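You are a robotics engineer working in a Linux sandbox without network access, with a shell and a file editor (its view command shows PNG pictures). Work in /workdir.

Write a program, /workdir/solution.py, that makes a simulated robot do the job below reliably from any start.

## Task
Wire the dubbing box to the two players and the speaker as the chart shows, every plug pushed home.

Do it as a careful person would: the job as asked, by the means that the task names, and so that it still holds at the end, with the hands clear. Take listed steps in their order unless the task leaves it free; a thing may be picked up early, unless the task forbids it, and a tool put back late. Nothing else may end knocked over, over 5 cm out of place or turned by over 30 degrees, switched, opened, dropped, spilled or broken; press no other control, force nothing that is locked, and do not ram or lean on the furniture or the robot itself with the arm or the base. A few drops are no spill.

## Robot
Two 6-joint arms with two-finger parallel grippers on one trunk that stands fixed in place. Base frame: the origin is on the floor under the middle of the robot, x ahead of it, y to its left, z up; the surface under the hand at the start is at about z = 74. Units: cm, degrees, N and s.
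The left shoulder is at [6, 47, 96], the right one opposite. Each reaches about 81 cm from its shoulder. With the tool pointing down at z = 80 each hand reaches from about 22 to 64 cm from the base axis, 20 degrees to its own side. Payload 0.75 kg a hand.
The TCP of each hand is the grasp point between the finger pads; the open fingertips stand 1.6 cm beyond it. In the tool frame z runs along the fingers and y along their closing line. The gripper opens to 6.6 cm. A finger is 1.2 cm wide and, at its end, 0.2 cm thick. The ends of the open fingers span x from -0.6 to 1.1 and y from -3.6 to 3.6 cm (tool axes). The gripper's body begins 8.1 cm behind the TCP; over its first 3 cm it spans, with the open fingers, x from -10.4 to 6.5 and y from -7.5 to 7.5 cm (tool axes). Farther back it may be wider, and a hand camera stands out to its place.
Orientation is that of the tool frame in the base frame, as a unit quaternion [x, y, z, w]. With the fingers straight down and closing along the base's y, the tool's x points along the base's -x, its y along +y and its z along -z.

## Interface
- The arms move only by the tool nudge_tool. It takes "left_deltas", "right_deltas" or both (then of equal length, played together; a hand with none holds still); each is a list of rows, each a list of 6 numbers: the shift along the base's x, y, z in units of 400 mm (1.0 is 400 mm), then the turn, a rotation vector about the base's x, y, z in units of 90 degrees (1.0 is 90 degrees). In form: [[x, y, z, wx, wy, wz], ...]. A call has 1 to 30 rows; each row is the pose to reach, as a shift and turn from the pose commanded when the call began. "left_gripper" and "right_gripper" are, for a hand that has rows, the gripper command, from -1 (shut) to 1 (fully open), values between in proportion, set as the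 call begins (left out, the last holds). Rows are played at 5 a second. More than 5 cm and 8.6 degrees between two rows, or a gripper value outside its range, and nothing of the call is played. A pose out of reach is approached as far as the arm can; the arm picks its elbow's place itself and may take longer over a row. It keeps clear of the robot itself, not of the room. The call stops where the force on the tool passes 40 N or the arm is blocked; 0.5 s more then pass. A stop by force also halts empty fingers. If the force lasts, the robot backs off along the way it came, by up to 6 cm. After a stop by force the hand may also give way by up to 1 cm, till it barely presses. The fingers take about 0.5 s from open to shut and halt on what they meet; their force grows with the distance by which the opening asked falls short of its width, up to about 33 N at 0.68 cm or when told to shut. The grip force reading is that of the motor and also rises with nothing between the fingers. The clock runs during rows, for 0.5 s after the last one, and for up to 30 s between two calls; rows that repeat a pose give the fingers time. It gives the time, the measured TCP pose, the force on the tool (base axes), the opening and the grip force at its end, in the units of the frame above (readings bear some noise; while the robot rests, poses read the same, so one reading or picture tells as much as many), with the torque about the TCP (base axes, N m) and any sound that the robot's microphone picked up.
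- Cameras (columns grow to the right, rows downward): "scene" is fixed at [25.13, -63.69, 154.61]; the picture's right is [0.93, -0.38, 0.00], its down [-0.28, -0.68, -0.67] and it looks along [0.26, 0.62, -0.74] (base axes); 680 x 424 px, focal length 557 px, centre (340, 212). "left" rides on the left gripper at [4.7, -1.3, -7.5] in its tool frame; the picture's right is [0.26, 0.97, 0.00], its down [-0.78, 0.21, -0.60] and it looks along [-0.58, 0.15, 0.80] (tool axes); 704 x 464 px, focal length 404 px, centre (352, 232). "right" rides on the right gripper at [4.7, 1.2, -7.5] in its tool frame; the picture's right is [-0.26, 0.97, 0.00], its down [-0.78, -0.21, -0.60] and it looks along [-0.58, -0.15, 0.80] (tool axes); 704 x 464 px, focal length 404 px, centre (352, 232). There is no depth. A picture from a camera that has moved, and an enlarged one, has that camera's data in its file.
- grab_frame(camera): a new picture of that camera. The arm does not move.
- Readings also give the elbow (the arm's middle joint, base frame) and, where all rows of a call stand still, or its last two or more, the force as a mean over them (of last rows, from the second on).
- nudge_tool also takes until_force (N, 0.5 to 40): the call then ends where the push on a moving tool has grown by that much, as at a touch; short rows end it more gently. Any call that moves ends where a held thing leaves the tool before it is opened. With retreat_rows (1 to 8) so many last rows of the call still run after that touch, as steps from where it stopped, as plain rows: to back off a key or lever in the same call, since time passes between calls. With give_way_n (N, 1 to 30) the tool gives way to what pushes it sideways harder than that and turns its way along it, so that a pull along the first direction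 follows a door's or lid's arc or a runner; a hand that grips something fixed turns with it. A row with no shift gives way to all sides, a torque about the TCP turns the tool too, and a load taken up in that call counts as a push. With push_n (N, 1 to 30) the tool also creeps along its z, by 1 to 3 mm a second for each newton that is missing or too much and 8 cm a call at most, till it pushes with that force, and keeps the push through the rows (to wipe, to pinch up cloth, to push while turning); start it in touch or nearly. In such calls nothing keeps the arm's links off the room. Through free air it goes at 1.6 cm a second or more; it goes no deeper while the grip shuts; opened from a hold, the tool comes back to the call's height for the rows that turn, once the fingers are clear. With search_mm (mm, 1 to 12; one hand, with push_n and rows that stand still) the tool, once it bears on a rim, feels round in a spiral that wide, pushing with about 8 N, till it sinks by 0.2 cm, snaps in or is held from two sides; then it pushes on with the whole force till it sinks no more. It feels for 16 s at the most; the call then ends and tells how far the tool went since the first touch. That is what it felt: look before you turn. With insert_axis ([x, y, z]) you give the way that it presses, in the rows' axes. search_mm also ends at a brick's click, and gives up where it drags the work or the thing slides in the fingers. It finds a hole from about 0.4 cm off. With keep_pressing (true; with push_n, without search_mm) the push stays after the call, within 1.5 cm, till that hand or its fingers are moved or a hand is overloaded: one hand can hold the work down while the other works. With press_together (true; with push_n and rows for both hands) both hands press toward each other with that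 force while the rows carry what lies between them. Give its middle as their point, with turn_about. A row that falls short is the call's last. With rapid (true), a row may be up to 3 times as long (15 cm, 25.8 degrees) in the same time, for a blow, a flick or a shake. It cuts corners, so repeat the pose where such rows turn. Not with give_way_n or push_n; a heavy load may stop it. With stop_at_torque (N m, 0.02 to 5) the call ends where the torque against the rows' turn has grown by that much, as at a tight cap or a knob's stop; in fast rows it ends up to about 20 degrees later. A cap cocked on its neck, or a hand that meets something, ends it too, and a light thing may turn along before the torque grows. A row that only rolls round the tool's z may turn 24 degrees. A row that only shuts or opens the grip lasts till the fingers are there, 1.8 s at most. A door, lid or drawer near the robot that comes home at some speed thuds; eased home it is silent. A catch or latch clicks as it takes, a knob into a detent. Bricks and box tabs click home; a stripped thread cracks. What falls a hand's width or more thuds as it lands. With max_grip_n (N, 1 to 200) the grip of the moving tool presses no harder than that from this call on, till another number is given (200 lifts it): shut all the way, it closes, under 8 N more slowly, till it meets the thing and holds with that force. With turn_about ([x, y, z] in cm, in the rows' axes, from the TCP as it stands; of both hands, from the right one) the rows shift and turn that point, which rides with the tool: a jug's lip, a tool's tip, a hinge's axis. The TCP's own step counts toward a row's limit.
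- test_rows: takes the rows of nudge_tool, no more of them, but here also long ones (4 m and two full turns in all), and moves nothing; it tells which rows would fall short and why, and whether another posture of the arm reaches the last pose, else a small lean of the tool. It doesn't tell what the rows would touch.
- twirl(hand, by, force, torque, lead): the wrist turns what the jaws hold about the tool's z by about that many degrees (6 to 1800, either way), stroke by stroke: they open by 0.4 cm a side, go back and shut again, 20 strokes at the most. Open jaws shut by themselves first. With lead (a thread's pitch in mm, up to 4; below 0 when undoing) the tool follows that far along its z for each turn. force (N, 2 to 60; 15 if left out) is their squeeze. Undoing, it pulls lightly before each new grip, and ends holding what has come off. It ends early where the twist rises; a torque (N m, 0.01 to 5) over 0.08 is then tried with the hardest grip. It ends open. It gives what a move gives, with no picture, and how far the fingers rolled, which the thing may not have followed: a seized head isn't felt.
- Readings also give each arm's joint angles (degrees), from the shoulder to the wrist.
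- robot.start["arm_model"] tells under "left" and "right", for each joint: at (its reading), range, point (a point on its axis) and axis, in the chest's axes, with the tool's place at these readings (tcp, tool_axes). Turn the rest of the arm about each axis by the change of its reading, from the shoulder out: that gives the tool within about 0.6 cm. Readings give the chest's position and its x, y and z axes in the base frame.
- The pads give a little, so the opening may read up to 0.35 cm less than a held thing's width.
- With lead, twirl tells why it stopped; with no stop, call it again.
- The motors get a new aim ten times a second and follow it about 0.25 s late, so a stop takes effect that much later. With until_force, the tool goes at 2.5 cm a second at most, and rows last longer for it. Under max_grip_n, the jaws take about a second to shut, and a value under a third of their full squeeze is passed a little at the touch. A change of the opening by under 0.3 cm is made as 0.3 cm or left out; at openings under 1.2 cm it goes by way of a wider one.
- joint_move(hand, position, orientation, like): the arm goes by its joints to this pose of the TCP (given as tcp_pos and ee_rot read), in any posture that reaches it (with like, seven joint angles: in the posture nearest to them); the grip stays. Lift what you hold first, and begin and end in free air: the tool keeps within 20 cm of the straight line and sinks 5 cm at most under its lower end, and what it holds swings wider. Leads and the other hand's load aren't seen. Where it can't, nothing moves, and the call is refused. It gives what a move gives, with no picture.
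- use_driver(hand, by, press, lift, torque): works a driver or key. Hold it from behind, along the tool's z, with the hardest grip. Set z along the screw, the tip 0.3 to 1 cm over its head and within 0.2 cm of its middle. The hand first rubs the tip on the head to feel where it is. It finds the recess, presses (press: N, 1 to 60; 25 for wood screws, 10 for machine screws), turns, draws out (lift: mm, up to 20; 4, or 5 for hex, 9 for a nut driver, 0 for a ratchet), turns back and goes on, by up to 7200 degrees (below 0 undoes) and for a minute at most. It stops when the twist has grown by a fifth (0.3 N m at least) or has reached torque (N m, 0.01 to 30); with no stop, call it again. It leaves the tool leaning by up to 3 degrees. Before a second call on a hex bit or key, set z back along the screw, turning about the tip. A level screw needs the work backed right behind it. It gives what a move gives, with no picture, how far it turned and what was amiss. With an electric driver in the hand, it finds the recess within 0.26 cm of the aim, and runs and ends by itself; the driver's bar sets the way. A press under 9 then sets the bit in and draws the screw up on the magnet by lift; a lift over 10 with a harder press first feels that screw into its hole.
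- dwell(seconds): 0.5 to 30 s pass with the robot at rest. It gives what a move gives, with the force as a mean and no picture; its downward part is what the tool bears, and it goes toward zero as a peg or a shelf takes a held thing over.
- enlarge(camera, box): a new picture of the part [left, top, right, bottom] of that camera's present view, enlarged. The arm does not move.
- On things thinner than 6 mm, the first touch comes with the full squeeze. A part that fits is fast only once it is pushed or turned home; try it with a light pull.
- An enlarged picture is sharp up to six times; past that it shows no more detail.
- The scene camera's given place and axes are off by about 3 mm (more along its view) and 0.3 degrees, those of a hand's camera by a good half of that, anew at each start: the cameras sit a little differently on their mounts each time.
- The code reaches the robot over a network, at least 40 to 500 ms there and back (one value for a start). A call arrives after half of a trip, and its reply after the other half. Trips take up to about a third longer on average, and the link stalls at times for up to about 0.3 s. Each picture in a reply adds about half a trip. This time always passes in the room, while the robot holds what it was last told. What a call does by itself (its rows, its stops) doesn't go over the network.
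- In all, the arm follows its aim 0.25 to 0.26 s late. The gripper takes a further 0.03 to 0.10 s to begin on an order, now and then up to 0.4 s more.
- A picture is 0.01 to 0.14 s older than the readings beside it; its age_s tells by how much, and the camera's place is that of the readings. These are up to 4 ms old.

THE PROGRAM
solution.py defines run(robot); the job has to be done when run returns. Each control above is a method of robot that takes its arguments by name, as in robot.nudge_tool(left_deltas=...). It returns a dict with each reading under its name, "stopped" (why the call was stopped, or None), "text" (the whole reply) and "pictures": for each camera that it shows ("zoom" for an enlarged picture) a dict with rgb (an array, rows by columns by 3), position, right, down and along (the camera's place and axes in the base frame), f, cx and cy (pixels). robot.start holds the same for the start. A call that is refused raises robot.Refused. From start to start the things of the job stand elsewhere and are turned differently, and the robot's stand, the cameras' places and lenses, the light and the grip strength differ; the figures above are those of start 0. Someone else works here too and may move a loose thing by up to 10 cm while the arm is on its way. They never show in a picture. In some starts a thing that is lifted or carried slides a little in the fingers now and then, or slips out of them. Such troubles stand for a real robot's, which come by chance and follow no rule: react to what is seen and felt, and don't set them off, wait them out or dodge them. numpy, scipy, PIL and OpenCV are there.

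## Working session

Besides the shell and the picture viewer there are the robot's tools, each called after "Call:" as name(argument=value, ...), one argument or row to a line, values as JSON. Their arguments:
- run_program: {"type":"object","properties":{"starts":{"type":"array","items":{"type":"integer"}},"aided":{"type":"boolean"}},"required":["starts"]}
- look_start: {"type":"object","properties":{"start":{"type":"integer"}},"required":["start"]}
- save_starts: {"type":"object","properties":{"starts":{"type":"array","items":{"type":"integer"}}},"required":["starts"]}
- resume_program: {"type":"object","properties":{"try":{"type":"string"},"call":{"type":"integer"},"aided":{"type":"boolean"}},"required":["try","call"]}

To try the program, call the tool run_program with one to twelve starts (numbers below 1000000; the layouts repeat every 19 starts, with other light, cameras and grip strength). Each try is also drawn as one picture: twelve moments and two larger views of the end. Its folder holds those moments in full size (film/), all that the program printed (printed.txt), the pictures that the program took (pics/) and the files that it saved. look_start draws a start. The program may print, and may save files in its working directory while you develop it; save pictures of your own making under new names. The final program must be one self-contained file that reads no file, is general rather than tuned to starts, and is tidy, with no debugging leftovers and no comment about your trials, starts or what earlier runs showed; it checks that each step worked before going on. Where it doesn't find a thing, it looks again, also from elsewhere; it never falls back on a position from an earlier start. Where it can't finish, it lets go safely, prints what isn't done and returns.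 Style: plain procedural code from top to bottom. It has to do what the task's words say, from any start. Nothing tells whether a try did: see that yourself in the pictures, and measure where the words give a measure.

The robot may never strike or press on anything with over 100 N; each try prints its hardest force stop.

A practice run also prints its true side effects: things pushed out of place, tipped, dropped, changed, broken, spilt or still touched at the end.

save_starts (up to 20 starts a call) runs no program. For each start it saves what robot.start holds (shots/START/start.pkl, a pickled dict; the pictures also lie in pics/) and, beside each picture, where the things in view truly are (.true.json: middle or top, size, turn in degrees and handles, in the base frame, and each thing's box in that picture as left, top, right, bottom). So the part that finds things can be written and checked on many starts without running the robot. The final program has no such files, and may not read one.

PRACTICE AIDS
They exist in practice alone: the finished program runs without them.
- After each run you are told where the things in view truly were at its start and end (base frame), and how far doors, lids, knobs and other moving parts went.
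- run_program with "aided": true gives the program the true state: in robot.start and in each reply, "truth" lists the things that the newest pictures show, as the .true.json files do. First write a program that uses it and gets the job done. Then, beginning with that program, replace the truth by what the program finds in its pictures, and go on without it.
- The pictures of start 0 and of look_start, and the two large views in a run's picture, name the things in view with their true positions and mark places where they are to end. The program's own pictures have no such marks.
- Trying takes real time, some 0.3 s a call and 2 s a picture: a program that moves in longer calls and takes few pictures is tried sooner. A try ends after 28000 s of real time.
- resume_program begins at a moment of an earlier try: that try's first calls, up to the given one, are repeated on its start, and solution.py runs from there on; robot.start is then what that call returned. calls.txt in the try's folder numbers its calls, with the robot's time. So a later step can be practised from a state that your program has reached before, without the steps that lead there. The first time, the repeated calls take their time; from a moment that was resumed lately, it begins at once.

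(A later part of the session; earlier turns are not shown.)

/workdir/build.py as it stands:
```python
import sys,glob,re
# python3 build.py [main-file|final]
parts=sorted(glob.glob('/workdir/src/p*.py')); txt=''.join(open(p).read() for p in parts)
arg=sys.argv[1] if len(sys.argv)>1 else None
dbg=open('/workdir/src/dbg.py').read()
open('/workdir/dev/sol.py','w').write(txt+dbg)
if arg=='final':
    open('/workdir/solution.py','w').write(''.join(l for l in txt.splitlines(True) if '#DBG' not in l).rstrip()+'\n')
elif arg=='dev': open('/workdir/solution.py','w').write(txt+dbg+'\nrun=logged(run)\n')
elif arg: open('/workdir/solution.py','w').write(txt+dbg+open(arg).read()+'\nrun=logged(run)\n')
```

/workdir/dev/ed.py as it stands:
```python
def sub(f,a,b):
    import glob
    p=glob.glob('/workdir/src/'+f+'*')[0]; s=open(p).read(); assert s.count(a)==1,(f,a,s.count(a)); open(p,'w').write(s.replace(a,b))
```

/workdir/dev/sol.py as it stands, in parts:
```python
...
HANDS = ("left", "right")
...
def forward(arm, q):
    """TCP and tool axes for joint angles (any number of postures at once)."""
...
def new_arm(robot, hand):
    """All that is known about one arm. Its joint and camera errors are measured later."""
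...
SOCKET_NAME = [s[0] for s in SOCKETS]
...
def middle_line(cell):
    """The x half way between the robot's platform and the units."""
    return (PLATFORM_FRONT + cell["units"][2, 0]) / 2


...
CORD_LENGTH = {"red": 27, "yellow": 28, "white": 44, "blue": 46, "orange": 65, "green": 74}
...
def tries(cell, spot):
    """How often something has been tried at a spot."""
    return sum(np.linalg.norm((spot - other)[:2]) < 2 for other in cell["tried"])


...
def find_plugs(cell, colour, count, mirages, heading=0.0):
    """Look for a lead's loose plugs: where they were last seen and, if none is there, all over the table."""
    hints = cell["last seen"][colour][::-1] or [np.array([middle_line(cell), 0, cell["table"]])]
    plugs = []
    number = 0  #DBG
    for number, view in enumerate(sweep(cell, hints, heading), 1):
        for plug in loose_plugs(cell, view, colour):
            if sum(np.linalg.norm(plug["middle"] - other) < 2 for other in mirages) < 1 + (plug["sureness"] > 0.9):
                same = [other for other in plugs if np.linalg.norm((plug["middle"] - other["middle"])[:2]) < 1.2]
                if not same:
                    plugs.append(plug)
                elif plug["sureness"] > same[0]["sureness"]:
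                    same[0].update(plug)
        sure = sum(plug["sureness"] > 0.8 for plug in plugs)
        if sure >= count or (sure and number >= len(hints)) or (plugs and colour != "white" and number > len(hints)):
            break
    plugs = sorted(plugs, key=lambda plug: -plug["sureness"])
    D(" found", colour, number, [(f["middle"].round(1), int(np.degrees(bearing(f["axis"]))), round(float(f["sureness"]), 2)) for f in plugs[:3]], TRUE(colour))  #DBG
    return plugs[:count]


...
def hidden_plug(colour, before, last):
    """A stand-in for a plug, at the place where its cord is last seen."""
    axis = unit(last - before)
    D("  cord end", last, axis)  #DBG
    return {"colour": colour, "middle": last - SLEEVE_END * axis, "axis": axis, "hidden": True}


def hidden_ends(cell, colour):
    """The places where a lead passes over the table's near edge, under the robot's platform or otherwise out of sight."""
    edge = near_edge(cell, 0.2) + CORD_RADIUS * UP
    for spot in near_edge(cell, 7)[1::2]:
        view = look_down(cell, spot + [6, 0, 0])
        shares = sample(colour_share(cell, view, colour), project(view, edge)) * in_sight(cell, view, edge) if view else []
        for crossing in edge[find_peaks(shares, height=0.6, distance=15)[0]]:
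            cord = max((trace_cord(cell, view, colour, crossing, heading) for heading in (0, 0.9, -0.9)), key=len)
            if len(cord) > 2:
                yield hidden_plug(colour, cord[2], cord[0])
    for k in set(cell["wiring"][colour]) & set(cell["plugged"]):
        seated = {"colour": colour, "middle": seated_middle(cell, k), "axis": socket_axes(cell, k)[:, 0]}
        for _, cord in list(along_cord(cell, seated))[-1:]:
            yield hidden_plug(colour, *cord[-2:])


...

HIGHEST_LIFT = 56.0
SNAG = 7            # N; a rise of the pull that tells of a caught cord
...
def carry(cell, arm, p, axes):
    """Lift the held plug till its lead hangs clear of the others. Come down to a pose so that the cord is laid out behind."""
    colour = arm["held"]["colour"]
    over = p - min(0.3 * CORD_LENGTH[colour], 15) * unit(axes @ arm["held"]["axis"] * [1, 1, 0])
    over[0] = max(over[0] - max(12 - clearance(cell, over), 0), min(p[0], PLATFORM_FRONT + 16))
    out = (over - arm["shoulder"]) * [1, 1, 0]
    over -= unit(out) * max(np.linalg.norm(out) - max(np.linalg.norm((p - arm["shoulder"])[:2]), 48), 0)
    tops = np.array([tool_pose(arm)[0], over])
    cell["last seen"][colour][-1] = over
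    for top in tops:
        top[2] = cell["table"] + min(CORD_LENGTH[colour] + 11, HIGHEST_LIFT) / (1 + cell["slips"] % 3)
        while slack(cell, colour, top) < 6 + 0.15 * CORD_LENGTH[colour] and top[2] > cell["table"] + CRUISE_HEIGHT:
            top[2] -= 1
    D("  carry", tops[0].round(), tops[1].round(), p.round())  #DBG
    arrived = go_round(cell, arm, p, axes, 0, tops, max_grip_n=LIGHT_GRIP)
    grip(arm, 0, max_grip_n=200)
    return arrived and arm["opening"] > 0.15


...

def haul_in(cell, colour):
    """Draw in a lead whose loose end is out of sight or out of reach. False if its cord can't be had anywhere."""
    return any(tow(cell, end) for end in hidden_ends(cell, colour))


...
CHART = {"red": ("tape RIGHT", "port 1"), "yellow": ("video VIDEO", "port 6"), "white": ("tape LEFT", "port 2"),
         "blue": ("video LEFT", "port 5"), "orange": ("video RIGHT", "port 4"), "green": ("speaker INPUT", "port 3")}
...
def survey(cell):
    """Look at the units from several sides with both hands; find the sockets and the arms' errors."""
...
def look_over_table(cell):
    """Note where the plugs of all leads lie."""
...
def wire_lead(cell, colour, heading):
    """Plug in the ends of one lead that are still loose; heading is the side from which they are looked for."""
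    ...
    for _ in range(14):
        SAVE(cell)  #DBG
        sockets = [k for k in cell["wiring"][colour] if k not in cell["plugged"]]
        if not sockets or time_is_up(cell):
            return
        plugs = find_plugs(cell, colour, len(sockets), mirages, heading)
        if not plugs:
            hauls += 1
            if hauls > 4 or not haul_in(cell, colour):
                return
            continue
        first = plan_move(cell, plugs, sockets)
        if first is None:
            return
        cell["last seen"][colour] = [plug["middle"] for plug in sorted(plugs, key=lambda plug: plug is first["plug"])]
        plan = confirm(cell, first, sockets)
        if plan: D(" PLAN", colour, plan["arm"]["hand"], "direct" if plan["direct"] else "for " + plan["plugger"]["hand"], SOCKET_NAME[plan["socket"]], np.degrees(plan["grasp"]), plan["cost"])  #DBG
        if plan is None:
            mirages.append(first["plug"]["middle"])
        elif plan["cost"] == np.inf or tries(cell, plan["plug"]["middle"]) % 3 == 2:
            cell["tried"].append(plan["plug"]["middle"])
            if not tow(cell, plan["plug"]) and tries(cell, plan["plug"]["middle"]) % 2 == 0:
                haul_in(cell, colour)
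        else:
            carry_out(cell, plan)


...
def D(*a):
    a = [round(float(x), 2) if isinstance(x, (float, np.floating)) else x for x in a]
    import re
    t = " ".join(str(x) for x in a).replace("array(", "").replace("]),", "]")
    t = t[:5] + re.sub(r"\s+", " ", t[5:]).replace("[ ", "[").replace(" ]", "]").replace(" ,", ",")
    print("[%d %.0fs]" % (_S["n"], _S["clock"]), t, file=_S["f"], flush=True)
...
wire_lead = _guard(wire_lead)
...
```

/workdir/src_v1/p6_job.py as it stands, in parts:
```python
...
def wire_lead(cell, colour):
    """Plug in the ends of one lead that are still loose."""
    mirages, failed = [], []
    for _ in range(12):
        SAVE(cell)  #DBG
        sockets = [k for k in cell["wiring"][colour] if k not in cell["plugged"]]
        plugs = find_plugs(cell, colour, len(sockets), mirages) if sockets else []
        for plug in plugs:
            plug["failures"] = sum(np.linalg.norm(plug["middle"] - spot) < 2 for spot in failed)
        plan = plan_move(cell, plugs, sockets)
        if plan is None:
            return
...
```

View /workdir/view/m.png

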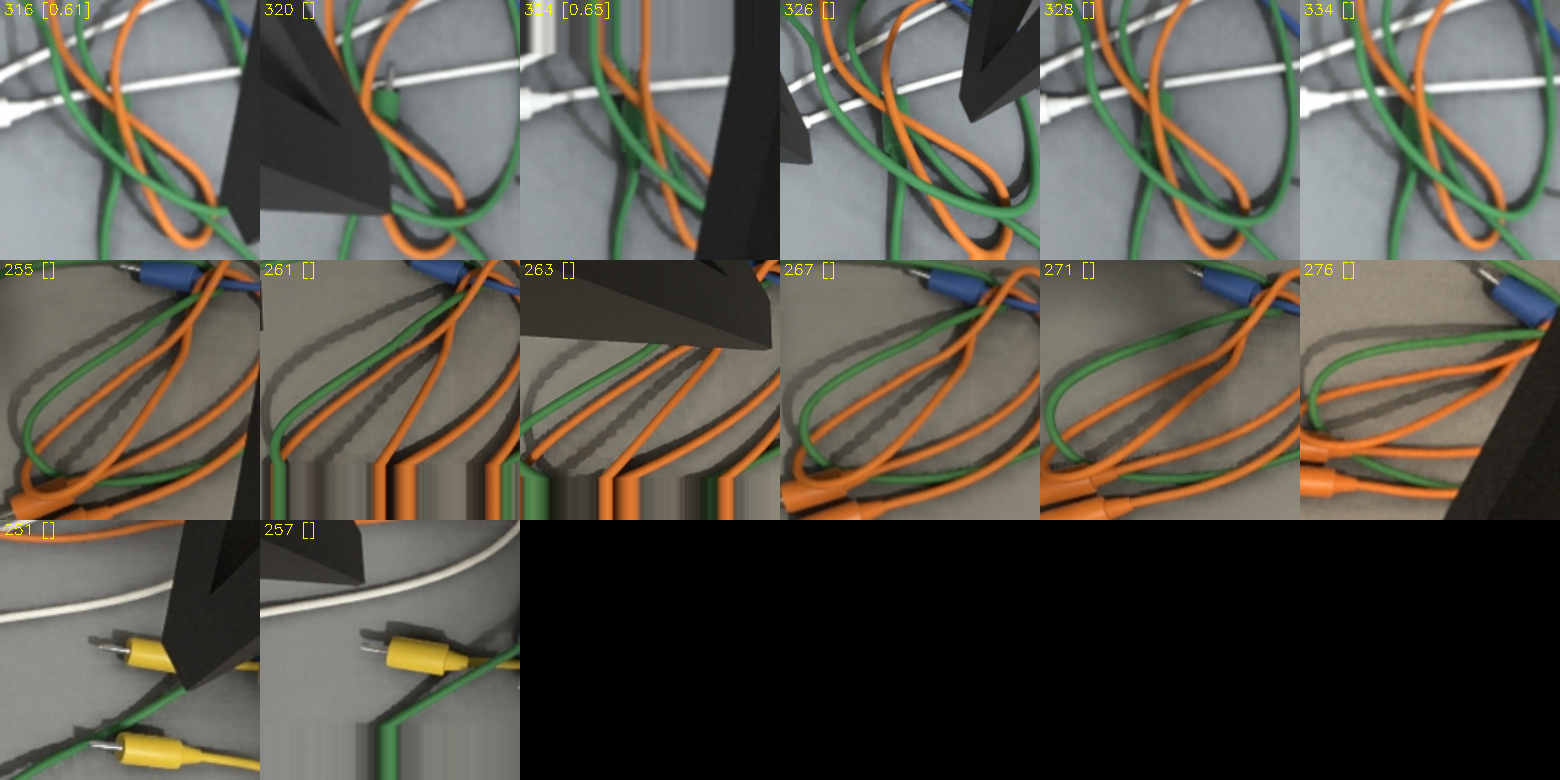

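```bash
cd /workdir && PYTHONPATH=dev python3 - <<'EOF'
from ed import *
sub('p5_b','''def hidden_ends(cell, colour):
    """The places where a lead passes over the table's near edge, under the robot's platform or otherwise out of sight."""''','''def hidden_ends(cell, colour, mirages):
    """Places from which to haul a lead in: where it leaves the open table, where a plug seemed to be, where it lies far out."""''')
sub('p5_b','''    for k in set(cell["wiring"][colour]) & set(cell["plugged"]):
        seated =''','''    for plug in mirages:
        yield dict(plug, hidden=True)
    for k in set(cell["wiring"][colour]) & set(cell["plugged"]):
        seated =''')
sub('p5_b','''            yield hidden_plug(colour, *cord[-2:])''','''            far = np.argmax([np.linalg.norm(point - cord[0]) - 5 * tries(cell, point) for point in cord[1:]])
            yield hidden_plug(colour, cord[far], cord[far + 1])''')
sub('p5_b','''np.linalg.norm(plug["middle"] - other) < 2 for other in mirages)''','''np.linalg.norm(plug["middle"] - other["middle"]) < 2 for other in mirages)''')
sub('p5_c','''def haul_in(cell, colour):''','''def haul_in(cell, colour, mirages=()):''')
sub('p5_c','''hidden_ends(cell, colour))''','''hidden_ends(cell, colour, mirages))''')
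sub('p7','''            if hauls > 4 or not haul_in(cell, colour):
                return
''','''            if hauls > 4 or not haul_in(cell, colour, mirages):
                return
            mirages.clear()
''')
sub('p7','''mirages.append(first["plug"]["middle"])''','''mirages.append(first["plug"])''')
sub('p5_c','HIGHEST_LIFT = 56.0','HIGHEST_LIFTS = (78.0, 56.0)     # where a lead is taken up, and where it is brought down')
sub('p5_c','''    cell["last seen"][colour][-1] = over
    for top in tops:
        top[2] = cell["table"] + min(CORD_LENGTH[colour] + 11, HIGHEST_LIFT) / (1 + cell["slips"] % 3)''','''    tops[0, 0] = max(tops[0, 0], middle_line(cell))
    cell["last seen"][colour][-1] = over
    for top, highest in zip(tops, HIGHEST_LIFTS):
        top[2] = cell["table"] + min(CORD_LENGTH[colour] + 13, highest) / (1 + cell["slips"] % 3)''')
EOF
python3 build.py dev; cat dev/t18.py
```

```text
import sys,pickle; sys.path.insert(0,'/workdir/dev')
from sol import *
import sol
sol.D=lambda *a:None
paths=[]
def drive(arm,aims,opening=None,touching=False,**o):
    arm['read']=arm['aim']=aims[-1]; arm['told']=''; paths.extend(aims); return True
sol.drive=drive
rng=np.random.default_rng(0); bad=0;n=0
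for run in ('016_start0/cell_56.pkl','016_start13/cell_221.pkl','016_start8/cell_677.pkl'):
  cell=pickle.load(open('/workdir/runs/'+run,'rb')); cell.update(plugged={},tried=[],slips=0)
  for i in range(25):
    c=rng.choice(list(CHART)); m=np.array([rng.uniform(22,cell['units'][2,0]-6),rng.uniform(-45,40),cell['table']+.65])
    plug={'colour':c,'middle':m,'axis':level(rng.uniform(-3.14,3.14)),'sureness':1}; cell['last seen'][c]=[m]
    plan=plan_move(cell,[plug],cell['wiring'][c])
    if plan['cost']==np.inf: print('nopick',m.round()); continue
    arm=plan['arm']; arm['held']=dict(ideal_hold(*plan['grasp'][:2]),colour=c); arm['opening']=1.2
    p,axes=holding_pose(arm['held'],m,plug['axis'],plan['grasp'][2]); arm['read']=arm['aim']=inverse(arm,p+2*(UP-axes[:,2]),axes)-arm['error'][:6]
    paths.clear()
    if plan['direct']:
        k=plan['socket']; s={"place": cell["sockets"][k], "axes": socket_axes(cell, k), "roll": plugging(cell,arm,arm['held'],k)[1]}
        p,axes=pin_pose(arm,s,[-3.5,0,1.4]); ok=carry(cell,arm,p,axes)
    else: ok=lay_down(cell,arm,plan)
    Q=np.array(paths); n+=1; lim=np.degrees(np.minimum(Q-JOINT_LOW,JOINT_HIGH-Q).min(0))
    if not ok or lim.min()<-2: print(run[:12],c,m.round(),arm['hand'],plan['direct'],plan['socket'],ok,len(Q),lim.round())
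    arm['held']=None
print(n,len(Q))
```

```bash
cd /workdir; python3 - <<'EOF'
import re
s=open('dev/t18.py').read()
s=s.replace("('016_start0/cell_56.pkl','016_start13/cell_221.pkl','016_start8/cell_677.pkl')","[sorted(__import__('glob').glob('/workdir/runs/%s/cell_??.pkl'%r))[0][14:] for r in ('027_start211','027_start217','026_start4')]")
s=s.replace("rng.choice(list(CHART))","rng.choice(['orange','blue','orange'])").replace("range(25)","range(12)")
s=s.replace("if not ok or lim.min()<-2: print(","P,A=forward(arm,Q); t=P[:,2].argmax(); print(P[t].round(),int(np.degrees(np.arcsin(A[:,2,2].max()))),")
open('dev/t18b.py','w').write(s)
EOF
python3 dev/t18b.py | cut -c1-150
```

```text
[ 37. -41. 151.] 10 027_start211 orange [ 30. -42.  75.] right True 6 True 88 [69. 38. 19. 47. 16.  6.]
[ 43.  29. 133.] -31 027_start211 blue [45. 33. 75.] left False 7 True 66 [58.  9. 13. 86. 25. 66.]
[ 38.  33. 152.] 10 027_start211 orange [38. 34. 75.] left False 6 True 76 [55.  9. 14. 81. 31. 17.]
[ 37.  28. 152.] 10 027_start211 orange [22. 28. 75.] left False 6 True 76 [55.  9. 14. 80. 31. 21.]
[ 37.  28. 152.] 5 027_start211 orange [27. 28. 75.] left False 6 True 75 [ 59.  10.  14. 110.  20. 112.]
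[ 37.  -9. 151.] 16 027_start211 orange [31. -9. 75.] right True 6 True 76 [72. 22.  2. 82. 16. 23.]
[ 34. -27. 130.] -18 027_start211 orange [41. 10. 75.] right True 6 True 58 [59. 14. -6. 78. 17. 94.]
[ 37.  39. 152.] 7 027_start211 orange [33. 40. 75.] left False 6 True 98 [ 59.  10.  14. 108.  22.   5.]
[ 40.  13. 133.] -28 027_start211 blue [41. 14. 75.] left False 7 True 58 [ 62.  11.  10. 118.  23. 136.]
[ 37.  16. 152.] 14 027_start211 orange [26. 16. 75.] left False 6 True 71 [ 59.  10.  14. 110.  14. 102.]
[ 36.  29. 133.] -30 027_start211 blue [36. 31. 75.] left False 7 True 80 [ 59.  10.  13. 110.  22.   6.]
[ 38.   2. 148.] 12 027_start211 orange [32.  4. 75.] left False 6 True 67 [ 62.  11.  -6. 118.  14. 136.]
[ 35. -11. 151.] 16 027_start217 orange [ 30. -12.  75.] right True 6 True 71 [63. 36. 12. 83. 15. 49.]
[ 35.   8. 134.] -19 027_start217 blue [27.  8. 75.] left False 7 True 64 [53. 15. 15. 84. 19. 52.]
[ 41. -26. 132.] -32 027_start217 blue [ 40. -25.  75.] right True 7 True 63 [72. 38.  8. 82.  5. 28.]
[ 30.  -6. 132.] -11 027_start217 orange [ 23. -16.  75.] left False 6 True 57 [44.  6. -6. 83. 12. 84.]
[ 43. -24. 152.] 13 027_start217 orange [ 40. -25.  75.] right True 6 True 81 [69. 28. 15. 99. 15.  2.]
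[ 35. -27. 134.] -38 027_start217 blue [ 31. -28.  75.] right True 7 True 74 [62. 37.  8. 82.  5.  4.]
[ 34.  13. 134.] -30 027_start217 blue [29. 12. 75.] left False 7 True 60 [53. 15. 13. 82. 19. 73.]
[ 42. -13. 133.] -28 027_start217 blue [ 44. -14.  75.] right False 7 True 60 [ 64.  34.  11. 110.  26.  79.]
[ 39.  -6. 134.] 0 027_start217 blue [43. -8. 75.] left False 7 True 60 [58. 15. -2. 59. 12. 80.]
[ 35. -13. 133.] -27 027_start217 blue [34. -9. 75.] right True 7 True 55 [ 59.  41.  19.  97.  13. 123.]
[ 43. -10. 133.] -18 027_start217 blue [44. -6. 75.] right True 7 True 61 [ 74.  31.  15. 100.  13. 107.]
[ 37.   3. 144.] 9 027_start217 orange [34. -0. 75.] right True 6 True 65 [63. 29. -6. 84. 15. 95.]
[ 44.  15. 152.] 17 026_start4/c orange [46. 15. 75.] left False 6 True 104 [ 63.  22.  -6. 109.  15.   7.]
[ 38.  16. 134.] -20 026_start4/c blue [26. 17. 75.] left False 7 True 84 [ 60.  11.   8. 117.  28.   7.]
[ 40.  28. 152.] 6 026_start4/c orange [22. 28. 75.] left False 6 True 86 [ 62.   8.  10. 112.  31.  18.]
[ 54. -32. 151.] 15 026_start4/c orange [ 54. -32.  75.] right False 6 True 83 [ 74.  18.  -2. 105.  16.   3.]
[ 46.  -2. 134.] 0 026_start4/c blue [49. -4. 75.] left False 7 True 60 [57.  4. -3. 88. 14. 91.]
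[ 49.  34. 152.] 17 026_start4/c orange [48. 34. 75.] left False 6 True 77 [57.  9. 13. 86. 15. 66.]
[ 39.  33. 133.] -30 026_start4/c blue [37. 34. 75.] left False 7 True 76 [ 62.   8.   9. 110.  22.  18.]
[ 44.   6. 134.] -9 026_start4/c blue [46.  7. 75.] left False 7 True 91 [ 58.  12.  12. 111.  15.  19.]
[ 40.  19. 152.] 15 026_start4/c orange [23. 19. 75.] left False 6 True 72 [ 68.  15.  12. 102.  15.  99.]
[ 53. -39. 152.] 16 026_start4/c orange [ 53. -39.  75.] right False 11 True 71 [73. 16.  7. 82. 16. 28.]
[ 39. -10. 133.] -23 026_start4/c blue [33. -8. 75.] right True 7 True 65 [75. 22. 14. 90. 20. 30.]
[ 41. -22. 152.] 18 026_start4/c orange [ 41. -23.  75.] right True 6 True 68 [69. 28. 17. 73. 16. 31.]
36 68
```

```bash
cd /workdir && cat > dev/e11.py <<'EOF'

def run(robot):
    global TIME_LIMIT, park
    TIME_LIMIT = 900
    cell = {"arms": {hand: new_arm(robot, hand) for hand in HANDS}, "table": 74.0, "views": [], "plugged": {},
            "wiring": {colour: [SOCKET_NAME.index(name) for name in names] for colour, names in CHART.items()},
            "last seen": {colour: [] for colour in CHART}}
    global let_go
    let0 = let_go
    def let_go(arm):
        r = let0(arm); robot.grab_frame(camera="scene"); return r
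    survey(cell)
    look_over_table(cell)
    for heading in (0, 0.8):
        for colour in ["blue", "orange", "green"]:
            wire_lead(cell, colour, heading)
    D("END", cell["plugged"])
EOF
python3 build.py dev/e11.py; python3 -c "print([2130+19*v for v in range(12)])"
```

```text
[2130, 2149, 2168, 2187, 2206, 2225, 2244, 2263, 2282, 2301, 2320, 2339]
```

Call:
run_program(
  starts=[2130,2149,2168,2187,2206,2225,2244,2263,2282,2301],
  aided=true,
)

```text
start 2130: the program ran to its end; ended at 922 s after 575 calls; force stops 0; side effects: none; picture: runs/029_start2130/film.png
truly, at the start (base frame, cm): green lead middle [32.1, -3.9, 74.4]; green plug middle [24.4, 16.2, 74.6], turned 17.0 degrees; green plug middle [28.2, 17.3, 74.6], turned 17.0 degrees; white lead middle [43.9, -33.5, 74.3]; white plug middle [41.5, -20.3, 74.6], turned 1.0 degrees; white plug middle [43.1, -19.4, 74.6], turned 11.0 degrees; red lead middle [51.4, -47.9, 74.6]; red plug middle [47.8, -39.2, 74.8], turned 26.0 degrees; red plug middle [51.6, -38.4, 74.6], turned 10.0 degrees; yellow lead middle [31.9, -44.1, 74.4]; yellow plug middle [33.8, -34.5, 74.8], turned -15.0 degrees; yellow plug middle [37.7, -36.4, 74.6], turned -27.0 degrees; blue lead middle [38.6, 10.8, 74.4]; blue plug middle [43.5, 24.3, 74.6], turned -29.0 degrees; blue plug middle [47.0, 22.4, 74.6], turned -29.0 degrees; orange lead middle [33.0, 7.9, 74.5]
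truly, at the end (base frame, cm): green lead middle [46.8, 31.2, 75.4]; green plug middle [19.1, 32.3, 72.0], turned 155.0 degrees; green plug middle [52.9, 15.4, 78.2], turned -80.0 degrees; white lead middle [43.9, -33.5, 74.3]; white plug middle [41.5, -20.3, 74.6], turned 2.0 degrees; white plug middle [43.0, -19.4, 74.7], turned 11.0 degrees; red lead middle [51.4, -47.9, 74.6]; red plug middle [47.8, -39.2, 74.8], turned 25.0 degrees; red plug middle [51.6, -38.4, 74.6], turned 10.0 degrees; yellow lead middle [32.4, -44.2, 75.1]; yellow plug middle [34.6, -34.6, 74.7], turned -24.0 degrees; yellow plug middle [38.1, -36.5, 74.7], turned -27.0 degrees; blue lead middle [42.2, -36.9, 75.4]; blue plug middle [55.0, -29.5, 78.2], turned 89.0 degrees; blue plug middle [55.0, -47.5, 78.2], turned -93.0 degrees; orange lead middle [41.8, -42.7, 75.5]

start 2149: the program ran to its end; ended at 855 s after 476 calls; force stops 0; side effects: none; picture: runs/029_start2149/film.png
truly, at the start (base frame, cm): green lead middle [32.1, -3.9, 74.4]; green plug middle [24.4, 16.2, 74.6], turned 17.0 degrees; green plug middle [28.2, 17.3, 74.6], turned 17.0 degrees; white lead middle [43.9, -33.5, 74.3]; white plug middle [41.5, -20.3, 74.6], turned 1.0 degrees; white plug middle [43.1, -19.4, 74.6], turned 11.0 degrees; red lead middle [51.4, -47.9, 74.6]; red plug middle [47.8, -39.2, 74.8], turned 26.0 degrees; red plug middle [51.6, -38.4, 74.6], turned 10.0 degrees; yellow lead middle [31.9, -44.1, 74.4]; yellow plug middle [33.8, -34.5, 74.8], turned -15.0 degrees; yellow plug middle [37.7, -36.4, 74.6], turned -27.0 degrees; blue lead middle [38.6, 10.8, 74.4]; blue plug middle [43.5, 24.3, 74.6], turned -29.0 degrees; blue plug middle [47.0, 22.4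, 74.6], turned -29.0 degrees; orange lead middle [33.0, 7.9, 74.5]
truly, at the end (base frame, cm): green lead middle [43.7, -14.0, 75.0]; green plug middle [53.2, 16.8, 78.2], turned 94.0 degrees; green plug middle [54.9, -21.6, 78.2], turned 90.0 degrees; white lead middle [43.9, -33.5, 74.3]; white plug middle [41.5, -20.3, 74.7], turned 2.0 degrees; white plug middle [43.0, -19.4, 74.7], turned 11.0 degrees; red lead middle [51.5, -47.9, 74.8]; red plug middle [48.0, -39.1, 74.7], turned 8.0 degrees; red plug middle [51.7, -38.4, 74.7], turned 10.0 degrees; yellow lead middle [32.2, -44.4, 74.6]; yellow plug middle [34.0, -34.5, 74.7], turned -17.0 degrees; yellow plug middle [37.8, -36.6, 74.7], turned -22.0 degrees; blue lead middle [46.8, -39.9, 75.8]; blue plug middle [55.0, -29.6, 78.2], turned 90.0 degrees; blue plug middle [54.9, -47.5, 78.2], turned -90.0 degrees; orange lead middle [43.2, -38.3, 77.0]

start 2168: the program ran to its end; ended at 803 s after 428 calls; force stops 1, the hardest at 40 N; side effects: none; picture: runs/029_start2168/film.png
truly, at the start (base frame, cm): green lead middle [32.1, -3.9, 74.4]; green plug middle [24.4, 16.2, 74.6], turned 17.0 degrees; white lead middle [43.9, -33.5, 74.3]; white plug middle [41.5, -20.3, 74.6], turned 1.0 degrees; white plug middle [43.1, -19.4, 74.6], turned 11.0 degrees; red lead middle [51.4, -47.9, 74.6]; red plug middle [47.8, -39.2, 74.8], turned 26.0 degrees; red plug middle [51.6, -38.4, 74.6], turned 10.0 degrees; yellow lead middle [31.9, -44.1, 74.4]; yellow plug middle [33.8, -34.5, 74.8], turned -15.0 degrees; yellow plug middle [37.7, -36.4, 74.6], turned -27.0 degrees; blue lead middle [38.6, 10.8, 74.4]; blue plug middle [43.5, 24.3, 74.6], turned -29.0 degrees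; blue plug middle [47.0, 22.4, 74.6], turned -29.0 degrees; orange lead middle [33.0, 7.9, 74.5]; orange plug middle [34.2, 27.0, 74.6], turned -9.0 degrees
truly, at the end (base frame, cm): green lead middle [40.3, -7.8, 75.0]; green plug middle [54.5, 17.2, 78.2], turned 103.0 degrees; green plug middle [54.9, -21.6, 78.2], turned -87.0 degrees; white lead middle [44.1, -33.4, 74.3]; white plug middle [41.9, -20.2, 74.7], turned 5.0 degrees; white plug middle [43.3, -19.4, 74.6], turned 11.0 degrees; red lead middle [51.4, -47.9, 74.6]; red plug middle [47.8, -39.2, 74.8], turned 25.0 degrees; red plug middle [51.6, -38.4, 74.6], turned 10.0 degrees; yellow lead middle [31.6, -43.9, 74.5]; yellow plug middle [34.0, -34.3, 74.7], turned -25.0 degrees; yellow plug middle [37.8, -36.4, 74.7], turned -29.0 degrees; blue lead middle [42.3, -39.4, 75.4]; blue plug middle [55.0, -29.6, 78.2], turned 89.0 degrees; blue plug middle [54.9, -47.5, 78.2], turned -90.0 degrees; orange lead middle [40.8, -33.3, 75.9]

start 2187: the program ran to its end; ended at 878 s after 525 calls; force stops 1, the hardest at 40 N; side effects: none; picture: runs/029_start2187/film.png
truly, at the start (base frame, cm): green lead middle [32.1, -3.9, 74.4]; green plug middle [24.4, 16.2, 74.6], turned 17.0 degrees; green plug middle [28.2, 17.3, 74.6], turned 17.0 degrees; white lead middle [43.9, -33.5, 74.3]; white plug middle [41.5, -20.3, 74.6], turned 1.0 degrees; white plug middle [43.1, -19.4, 74.6], turned 11.0 degrees; red lead middle [51.4, -47.9, 74.6]; red plug middle [47.8, -39.2, 74.8], turned 26.0 degrees; red plug middle [51.6, -38.4, 74.6], turned 10.0 degrees; yellow lead middle [31.9, -44.1, 74.4]; yellow plug middle [33.8, -34.5, 74.8], turned -15.0 degrees; yellow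 plug middle [37.7, -36.4, 74.6], turned -27.0 degrees; blue lead middle [38.6, 10.8, 74.4]; blue plug middle [43.5, 24.3, 74.6], turned -29.0 degrees; blue plug middle [47.0, 22.4, 74.6], turned -29.0 degrees; orange lead middle [33.0, 7.9, 74.5]
truly, at the end (base frame, cm): green lead middle [44.7, -9.3, 76.1]; green plug middle [54.7, 17.5, 78.2], turned -85.0 degrees; green plug middle [54.9, -21.6, 78.2], turned 90.0 degrees; white lead middle [43.8, -33.5, 74.3]; white plug middle [41.0, -20.3, 74.7], turned 3.0 degrees; white plug middle [43.0, -19.4, 74.6], turned 14.0 degrees; red lead middle [51.4, -47.9, 74.6]; red plug middle [47.8, -39.2, 74.8], turned 25.0 degrees; red plug middle [51.6, -38.4, 74.6], turned 10.0 degrees; yellow lead middle [31.7, -43.5, 74.4]; yellow plug middle [33.8, -34.5, 74.8], turned -16.0 degrees; yellow plug middle [37.0, -34.9, 74.7], turned -25.0 degrees; blue lead middle [43.2, -40.5, 75.5]; blue plug middle [55.0, -29.6, 78.2], turned -89.0 degrees; blue plug middle [54.9, -47.5, 78.2], turned 89.0 degrees; orange lead middle [46.3, -28.8, 76.0]

start 2206: the program ran to its end; ended at 656 s after 426 calls; force stops 1, the hardest at 40 N; side effects: none; picture: runs/029_start2206/film.png
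truly, at the start (base frame, cm): green lead middle [32.1, -3.9, 74.4]; green plug middle [24.4, 16.2, 74.6], turned 17.0 degrees; green plug middle [28.2, 17.3, 74.6], turned 17.0 degrees; white lead middle [43.9, -33.5, 74.3]; white plug middle [41.5, -20.3, 74.6], turned 1.0 degrees; white plug middle [43.1, -19.4, 74.6], turned 11.0 degrees; red lead middle [51.4, -47.9, 74.6]; red plug middle [47.8, -39.2, 74.8], turned 26.0 degrees; red plug middle [51.6, -38.4, 74.6], turned 10.0 degrees; yellow lead middle [31.9, -44.1, 74.4]; yellow plug middle [33.8, -34.5, 74.8], turned -15.0 degrees; yellow plug middle [37.7, -36.4, 74.6], turned -27.0 degrees; blue lead middle [38.6, 10.8, 74.4]; blue plug middle [43.5, 24.3, 74.6], turned -29.0 degrees; blue plug middle [47.0, 22.4, 74.6], turned -29.0 degrees; orange lead middle [33.0, 7.9, 74.5]
truly, at the end (base frame, cm): green lead middle [47.3, -11.1, 75.4]; green plug middle [54.7, 17.3, 78.2], turned -82.0 degrees; green plug middle [54.9, -21.5, 78.2], turned 90.0 degrees; white lead middle [43.4, -33.7, 74.4]; white plug middle [41.2, -20.2, 74.7], turned 0.0 degrees; white plug middle [38.2, -22.1, 74.7], turned 33.0 degrees; red lead middle [51.4, -47.9, 74.6]; red plug middle [47.8, -39.2, 74.8], turned 25.0 degrees; red plug middle [51.6, -38.4, 74.7], turned 10.0 degrees; yellow lead middle [32.2, -44.2, 74.4]; yellow plug middle [33.4, -34.2, 74.8], turned -9.0 degrees; yellow plug middle [37.8, -36.4, 74.7], turned -27.0 degrees; blue lead middle [42.2, -39.1, 75.3]; blue plug middle [55.0, -29.5, 78.2], turned 89.0 degrees; blue plug middle [54.9, -47.5, 78.2], turned 84.0 degrees; orange lead middle [46.9, -34.8, 77.0]

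start 2225: the program ran to its end; ended at 726 s after 357 calls; force stops 0; side effects: none; picture: runs/029_start2225/film.png
truly, at the start (base frame, cm): green lead middle [32.1, -3.9, 74.4]; green plug middle [24.4, 16.2, 74.6], turned 17.0 degrees; green plug middle [28.2, 17.3, 74.6], turned 17.0 degrees; white lead middle [43.9, -33.5, 74.3]; white plug middle [41.5, -20.3, 74.6], turned 1.0 degrees; white plug middle [43.1, -19.4, 74.6], turned 11.0 degrees; red lead middle [51.4, -47.9, 74.6]; red plug middle [47.8, -39.2, 74.8], turned 26.0 degrees; red plug middle [51.6, -38.4, 74.6], turned 10.0 degrees; yellow lead middle [31.9, -44.1, 74.4]; yellow plug middle [33.8, -34.5, 74.8], turned -15.0 degrees; yellow plug middle [37.7, -36.4, 74.6], turned -27.0 degrees; blue lead middle [38.6, 10.8, 74.4]; blue plug middle [43.5, 24.3, 74.6], turned -29.0 degrees; blue plug middle [47.0, 22.4, 74.6], turned -29.0 degrees; orange lead middle [33.0, 7.9, 74.5]
truly, at the end (base frame, cm): green lead middle [40.4, -12.5, 75.6]; green plug middle [55.0, -21.6, 78.2], turned -88.0 degrees; green plug middle [51.5, 14.9, 78.2], turned -80.0 degrees; white lead middle [43.8, -36.0, 74.3]; white plug middle [39.8, -22.9, 74.6], turned 15.0 degrees; white plug middle [41.3, -22.7, 74.6], turned 25.0 degrees; red lead middle [51.4, -47.9, 74.6]; red plug middle [47.8, -39.2, 74.8], turned 25.0 degrees; red plug middle [51.6, -38.4, 74.6], turned 10.0 degrees; yellow lead middle [31.9, -44.2, 74.4]; yellow plug middle [33.8, -34.5, 74.8], turned -15.0 degrees; yellow plug middle [37.8, -36.4, 74.7], turned -27.0 degrees; blue lead middle [44.0, -41.1, 75.6]; blue plug middle [55.0, -29.5, 78.2], turned 90.0 degrees; blue plug middle [54.9, -47.5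, 78.2], turned -91.0 degrees; orange lead middle [40.7, -39.0, 75.4]

start 2244: the program ran to its end; ended at 953 s after 559 calls; force stops 0; side effects: copy green lead is still touched; picture: runs/029_start2244/film.png
truly, at the start (base frame, cm): green lead middle [32.1, -3.9, 74.4]; green plug middle [24.4, 16.2, 74.6], turned 17.0 degrees; green plug middle [28.2, 17.3, 74.6], turned 17.0 degrees; white lead middle [43.9, -33.5, 74.3]; white plug middle [41.5, -20.3, 74.6], turned 1.0 degrees; white plug middle [43.1, -19.4, 74.6], turned 11.0 degrees; red lead middle [51.4, -47.9, 74.6]; red plug middle [47.8, -39.2, 74.8], turned 26.0 degrees; red plug middle [51.6, -38.4, 74.6], turned 10.0 degrees; yellow lead middle [31.9, -44.1, 74.4]; yellow plug middle [33.8, -34.5, 74.8], turned -15.0 degrees; yellow plug middle [37.7, -36.4, 74.6], turned -27.0 degrees; blue lead middle [38.6, 10.8, 74.4]; blue plug middle [43.5, 24.3, 74.6], turned -29.0 degrees; blue plug middle [47.0, 22.4, 74.6], turned -29.0 degrees; orange lead middle [33.0, 7.9, 74.5]
truly, at the end (base frame, cm): green lead middle [33.2, -11.8, 73.0]; green plug middle [55.0, -21.5, 78.2], turned -89.0 degrees; white lead middle [43.9, -33.5, 74.3]; white plug middle [41.5, -20.3, 74.7], turned 3.0 degrees; white plug middle [43.0, -19.4, 74.7], turned 11.0 degrees; red lead middle [51.4, -47.9, 74.6]; red plug middle [47.8, -39.2, 74.8], turned 25.0 degrees; red plug middle [51.6, -38.4, 74.6], turned 10.0 degrees; yellow lead middle [31.8, -44.2, 74.4]; yellow plug middle [33.9, -34.6, 74.9], turned -17.0 degrees; yellow plug middle [37.3, -36.2, 74.7], turned -23.0 degrees; blue lead middle [43.8, -41.1, 75.5]; blue plug middle [55.0, -29.5, 78.2], turned -90.0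 degrees; blue plug middle [54.9, -47.5, 78.2], turned 89.0 degrees; orange lead middle [38.8, -36.4, 76.0]; orange plug middle [55.0, -25.5, 78.2], turned 90.0 degrees

start 2263: the program ran to its end; ended at 725 s after 430 calls; force stops 0; side effects: none; picture: runs/029_start2263/film.png
truly, at the start (base frame, cm): green lead middle [32.1, -3.9, 74.4]; green plug middle [24.4, 16.2, 74.6], turned 17.0 degrees; green plug middle [28.2, 17.3, 74.6], turned 17.0 degrees; white lead middle [43.9, -33.5, 74.3]; white plug middle [41.5, -20.3, 74.6], turned 1.0 degrees; white plug middle [43.1, -19.4, 74.6], turned 11.0 degrees; red lead middle [51.4, -47.9, 74.6]; red plug middle [47.8, -39.2, 74.8], turned 26.0 degrees; red plug middle [51.6, -38.4, 74.6], turned 10.0 degrees; yellow lead middle [31.9, -44.1, 74.4]; yellow plug middle [33.8, -34.5, 74.8], turned -15.0 degrees; yellow plug middle [37.7, -36.4, 74.6], turned -27.0 degrees; blue lead middle [38.6, 10.8, 74.4]; blue plug middle [43.5, 24.3, 74.6], turned -29.0 degrees; blue plug middle [47.0, 22.4, 74.6], turned -29.0 degrees; orange lead middle [33.0, 7.9, 74.5]
truly, at the end (base frame, cm): green lead middle [40.4, -1.3, 77.7]; green plug middle [51.3, 15.0, 78.2], turned 99.0 degrees; white lead middle [44.0, -33.6, 74.4]; red lead middle [51.4, -47.9, 74.6]; red plug middle [47.8, -39.2, 74.8], turned 25.0 degrees; red plug middle [51.6, -38.4, 74.6], turned 10.0 degrees; yellow lead middle [31.9, -45.4, 74.5]; yellow plug middle [32.6, -35.7, 74.7], turned -13.0 degrees; yellow plug middle [37.6, -37.2, 74.7], turned -25.0 degrees; blue lead middle [41.0, -39.9, 76.4]; blue plug middle [36.0, -26.9, 80.4], turned -174.0 degrees; blue plug middle [54.9, -47.5, 78.2],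 turned 90.0 degrees; orange lead middle [39.0, -30.9, 77.4]; orange plug middle [36.3, -23.0, 80.4], turned 98.0 degrees; orange plug middle [54.9, -52.0, 78.2], turned -92.0 degrees; monitor speaker middle [60.5, 18.1, 82.5], turned -80.0 degrees

start 2282: the program ran to its end; ended at 747 s after 433 calls; force stops 0; side effects: none; picture: runs/029_start2282/film.png
truly, at the start (base frame, cm): green lead middle [32.1, -3.9, 74.4]; green plug middle [24.3, 16.2, 74.6], turned 17.0 degrees; green plug middle [28.2, 17.3, 74.6], turned 17.0 degrees; white lead middle [43.9, -33.5, 74.3]; white plug middle [41.5, -20.3, 74.6], turned 1.0 degrees; white plug middle [43.1, -19.4, 74.6], turned 11.0 degrees; red lead middle [51.4, -47.9, 74.6]; red plug middle [47.8, -39.2, 74.8], turned 26.0 degrees; red plug middle [51.6, -38.4, 74.6], turned 10.0 degrees; yellow lead middle [31.9, -44.1, 74.4]; yellow plug middle [33.8, -34.5, 74.8], turned -15.0 degrees; yellow plug middle [37.8, -36.4, 74.6], turned -27.0 degrees; blue lead middle [38.6, 10.8, 74.4]; blue plug middle [43.4, 24.3, 74.6], turned -29.0 degrees; blue plug middle [46.9, 22.4, 74.6], turned -29.0 degrees; orange lead middle [33.0, 7.9, 74.5]
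truly, at the end (base frame, cm): green lead middle [41.6, -12.3, 75.1]; green plug middle [51.4, 15.0, 78.2], turned 100.0 degrees; green plug middle [54.9, -21.6, 78.2], turned 91.0 degrees; white lead middle [43.9, -33.5, 74.3]; white plug middle [41.5, -20.3, 74.7], turned 1.0 degrees; white plug middle [43.0, -19.4, 74.7], turned 11.0 degrees; red lead middle [51.4, -47.9, 74.6]; red plug middle [47.8, -39.2, 74.8], turned 25.0 degrees; red plug middle [51.6, -38.4, 74.6], turned 10.0 degrees; yellow lead middle [31.9, -44.1, 74.4]; yellow plug middle [33.8, -34.5, 74.9], turned -14.0 degrees; yellow plug middle [37.7, -36.3, 74.7], turned -26.0 degrees; blue lead middle [43.1, -41.7, 75.5]; blue plug middle [55.0, -29.6, 78.2], turned -88.0 degrees; blue plug middle [54.9, -47.5, 78.2], turned 90.0 degrees; orange lead middle [45.0, -36.2, 76.2]

start 2301: the program ran to its end; ended at 901 s after 494 calls; force stops 0; side effects: none; picture: runs/029_start2301/film.png
truly, at the start (base frame, cm): green lead middle [32.1, -3.9, 74.4]; green plug middle [24.4, 16.2, 74.6], turned 17.0 degrees; green plug middle [28.2, 17.3, 74.6], turned 17.0 degrees; white lead middle [43.9, -33.5, 74.3]; white plug middle [41.5, -20.3, 74.6], turned 1.0 degrees; white plug middle [43.1, -19.4, 74.6], turned 11.0 degrees; red lead middle [51.4, -47.9, 74.6]; red plug middle [47.8, -39.2, 74.8], turned 26.0 degrees; red plug middle [51.6, -38.4, 74.6], turned 10.0 degrees; yellow lead middle [31.9, -44.1, 74.4]; yellow plug middle [33.8, -34.5, 74.8], turned -15.0 degrees; yellow plug middle [37.7, -36.4, 74.6], turned -27.0 degrees; blue lead middle [38.6, 10.8, 74.4]; blue plug middle [43.5, 24.3, 74.6], turned -29.0 degrees; blue plug middle [47.0, 22.4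, 74.6], turned -29.0 degrees; orange lead middle [33.0, 7.9, 74.5]
truly, at the end (base frame, cm): green lead middle [41.3, -7.2, 75.1]; green plug middle [33.4, 17.9, 74.7], turned -41.0 degrees; green plug middle [54.9, -21.6, 78.2], turned 90.0 degrees; white lead middle [43.1, -33.2, 74.3]; white plug middle [41.5, -19.8, 74.8], turned 29.0 degrees; white plug middle [39.6, -20.2, 74.7], turned 26.0 degrees; red lead middle [51.3, -48.0, 74.5]; red plug middle [47.5, -39.2, 74.8], turned 18.0 degrees; red plug middle [51.5, -38.5, 74.7], turned 10.0 degrees; yellow lead middle [31.9, -44.1, 74.4]; yellow plug middle [32.9, -34.0, 74.9], turned -5.0 degrees; yellow plug middle [37.7, -36.4, 74.7], turned -26.0 degrees; blue lead middle [42.2, -39.0, 75.3]; blue plug middle [54.9, -29.6, 78.2], turned 89.0 degrees; blue plug middle [54.9, -47.5, 78.2], turned 89.0 degrees; orange lead middle [48.7, -27.4, 77.1]
```

```bash
cd /workdir; cat > dev/br.sh <<'EOF'
#!/bin/bash
python3 /workdir/dev/brief.py $1 | sed -E 's/[0-9]+:UNIT [0-9] moved \[[^]]*\] [-0-9.]+//g; s/[0-9]+!! (left|right) ..heard: (thud|pop)[^]]*\] \[[^]]*\]/\2/g; s/!! limp \[[^]]*\] \[[^]]*\]/limp/g; s/ [0-9]+\.[0-9]+ / /g; s/: True//g' | cut -c1-${W:-1000}
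EOF
chmod +x dev/br.sh; dev/br.sh 029
```

```text
029_start2130 | 50 blu L>R lay | 72 blu R in7* | 109 blu R in10 s* | 168 ora L>R lay | 190 ora R in6 s* | 243 ora R in11* | 281 gre L  in0  s* look16@373 towT F387 look16@425 towT look16@482 towT F497 look15@532 towT F546 look12@575 575 922s END {7, 10, 6, 11, 0}
029_start2149 | 50 blu L>R lay thud | 72 blu R in7* | 107 blu R in10 s* | 163 ora L>R lay | 185 ora R in6 s* look4@247 | 249 ora R bad0.28 | 261 ora R | 278 ora R towT F286 | 298 ora R in11 s* look8@371 | 374 gre R in5* look6@420 | 422 gre R>L lay | 442 gre L  in0 unseen476 476 854s END {7, 10, 6, 11, 5, 0: False}
029_start2168 | 50 blu L>R lay thud | 71 blu R in7* | 107 blu R bad2.29 | 118 blu R bad2.26 | 128 blu R towT | 144 blu R in10* | 185 ora L>R lay | 211 ora R in6* | 251 ora R in11* | 291 gre R in5* | 326 gre R>L lay | 345 gre L  in0  F406 F406  s-  s* 428 802s END {7, 10, 6, 11, 5, 0}
029_start2187 | 44 blu L>R lay | 64 blu R in7* | 101 blu R | 118 blu R towT | 135 blu R in10(1)* | 187 ora L>R lay | 214 ora R in6 F261 F261 s* look8@286 | 291 ora L>R lay | 318 ora L>R | 328 ora R in11* look5@374 | 377 gre R left387 lay LOST | 395 gre R in5* | 435 gre R>L lay | 454 gre L  in0(1)   s* 525 878s END {7, 10, 6, 11, 5, 0}
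029_start2206 | 44 blu L>R lay | 66 blu R in7 s* | 131 blu R in10 s* | 186 ora L>R lay | 212 ora R in6* | 251 ora R in11* look9@308 | 310 gre R F339 F339 in5* | 350 gre R>L lay | 370 gre L  in0   s* 426 655s END {7, 10, 6, 11, 5, 0}
029_start2225 | 44 blu L>R lay | 63 blu R in7 s* | 119 blu R in10* | 158 ora L>R lay | 185 ora R in6* | 223 ora R in11* | 264 gre L  in0* | 304 gre L>R lay | 324 gre R in5* 357 725s END {7, 10, 6, 11, 0, 5}
029_start2244 | 44 blu L>R lay thud | 64 blu R in7* | 102 blu R in10* | 139 ora L>R lay | 162 ora R in6* | 205 ora R | 222 ora R towT | 240 ora R in11 s* look8@315 | 317 gre R in5 s* look18@420 towT F439 look13@472 towT look14@524 towT F555 559 952s END {7, 10, 6, 11, 5}
029_start2263 | 50 blu L>R lay thud | 70 blu R in7 s- s* | 136 blu R in10* | 173 ora L>R lay thud | 199 ora R in6* | 243 ora R in11* | 283 gre R in5* | 319 gre R>L noheld326 lay pop | 338 gre L lay | 356 gre L lay | 374 gre L cant lay | 396 gre L in0* 430 724s END {7, 10, 6, 11, 5, 0}
029_start2282 | 44 blu L>R lay thud | 63 blu R in7* | 98 blu R | 115 blu R towT | 134 blu R in10* | 170 ora L>R lay | 192 ora R in6* look4@240 | 242 ora R | 259 ora R towT F268 | 276 ora R in11* look12@338 | 340 gre R in5* | 375 gre L inf | 383 gre R>L lay | 403 gre L in0* 433 747s END {7, 10, 6, 11, 5, 0}
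029_start2301 | 44 blu L>R lay | 66 blu R in7* | 101 blu R in10 s* | 157 ora L>R lay | 183 ora R in6* | 230 ora R in11* look5@271 | 274 gre R left282 lay LOST | 292 gre R in5* | 330 gre R>L | 348 gre R>L towT F356 | 365 gre R>L | 383 gre R>L | 401 gre R>L | 409 gre R>L lay | 429 gre L lay | 452 gre L lay | 475 gre L lay 494 901s END {7, 10, 6, 11, 5}
```

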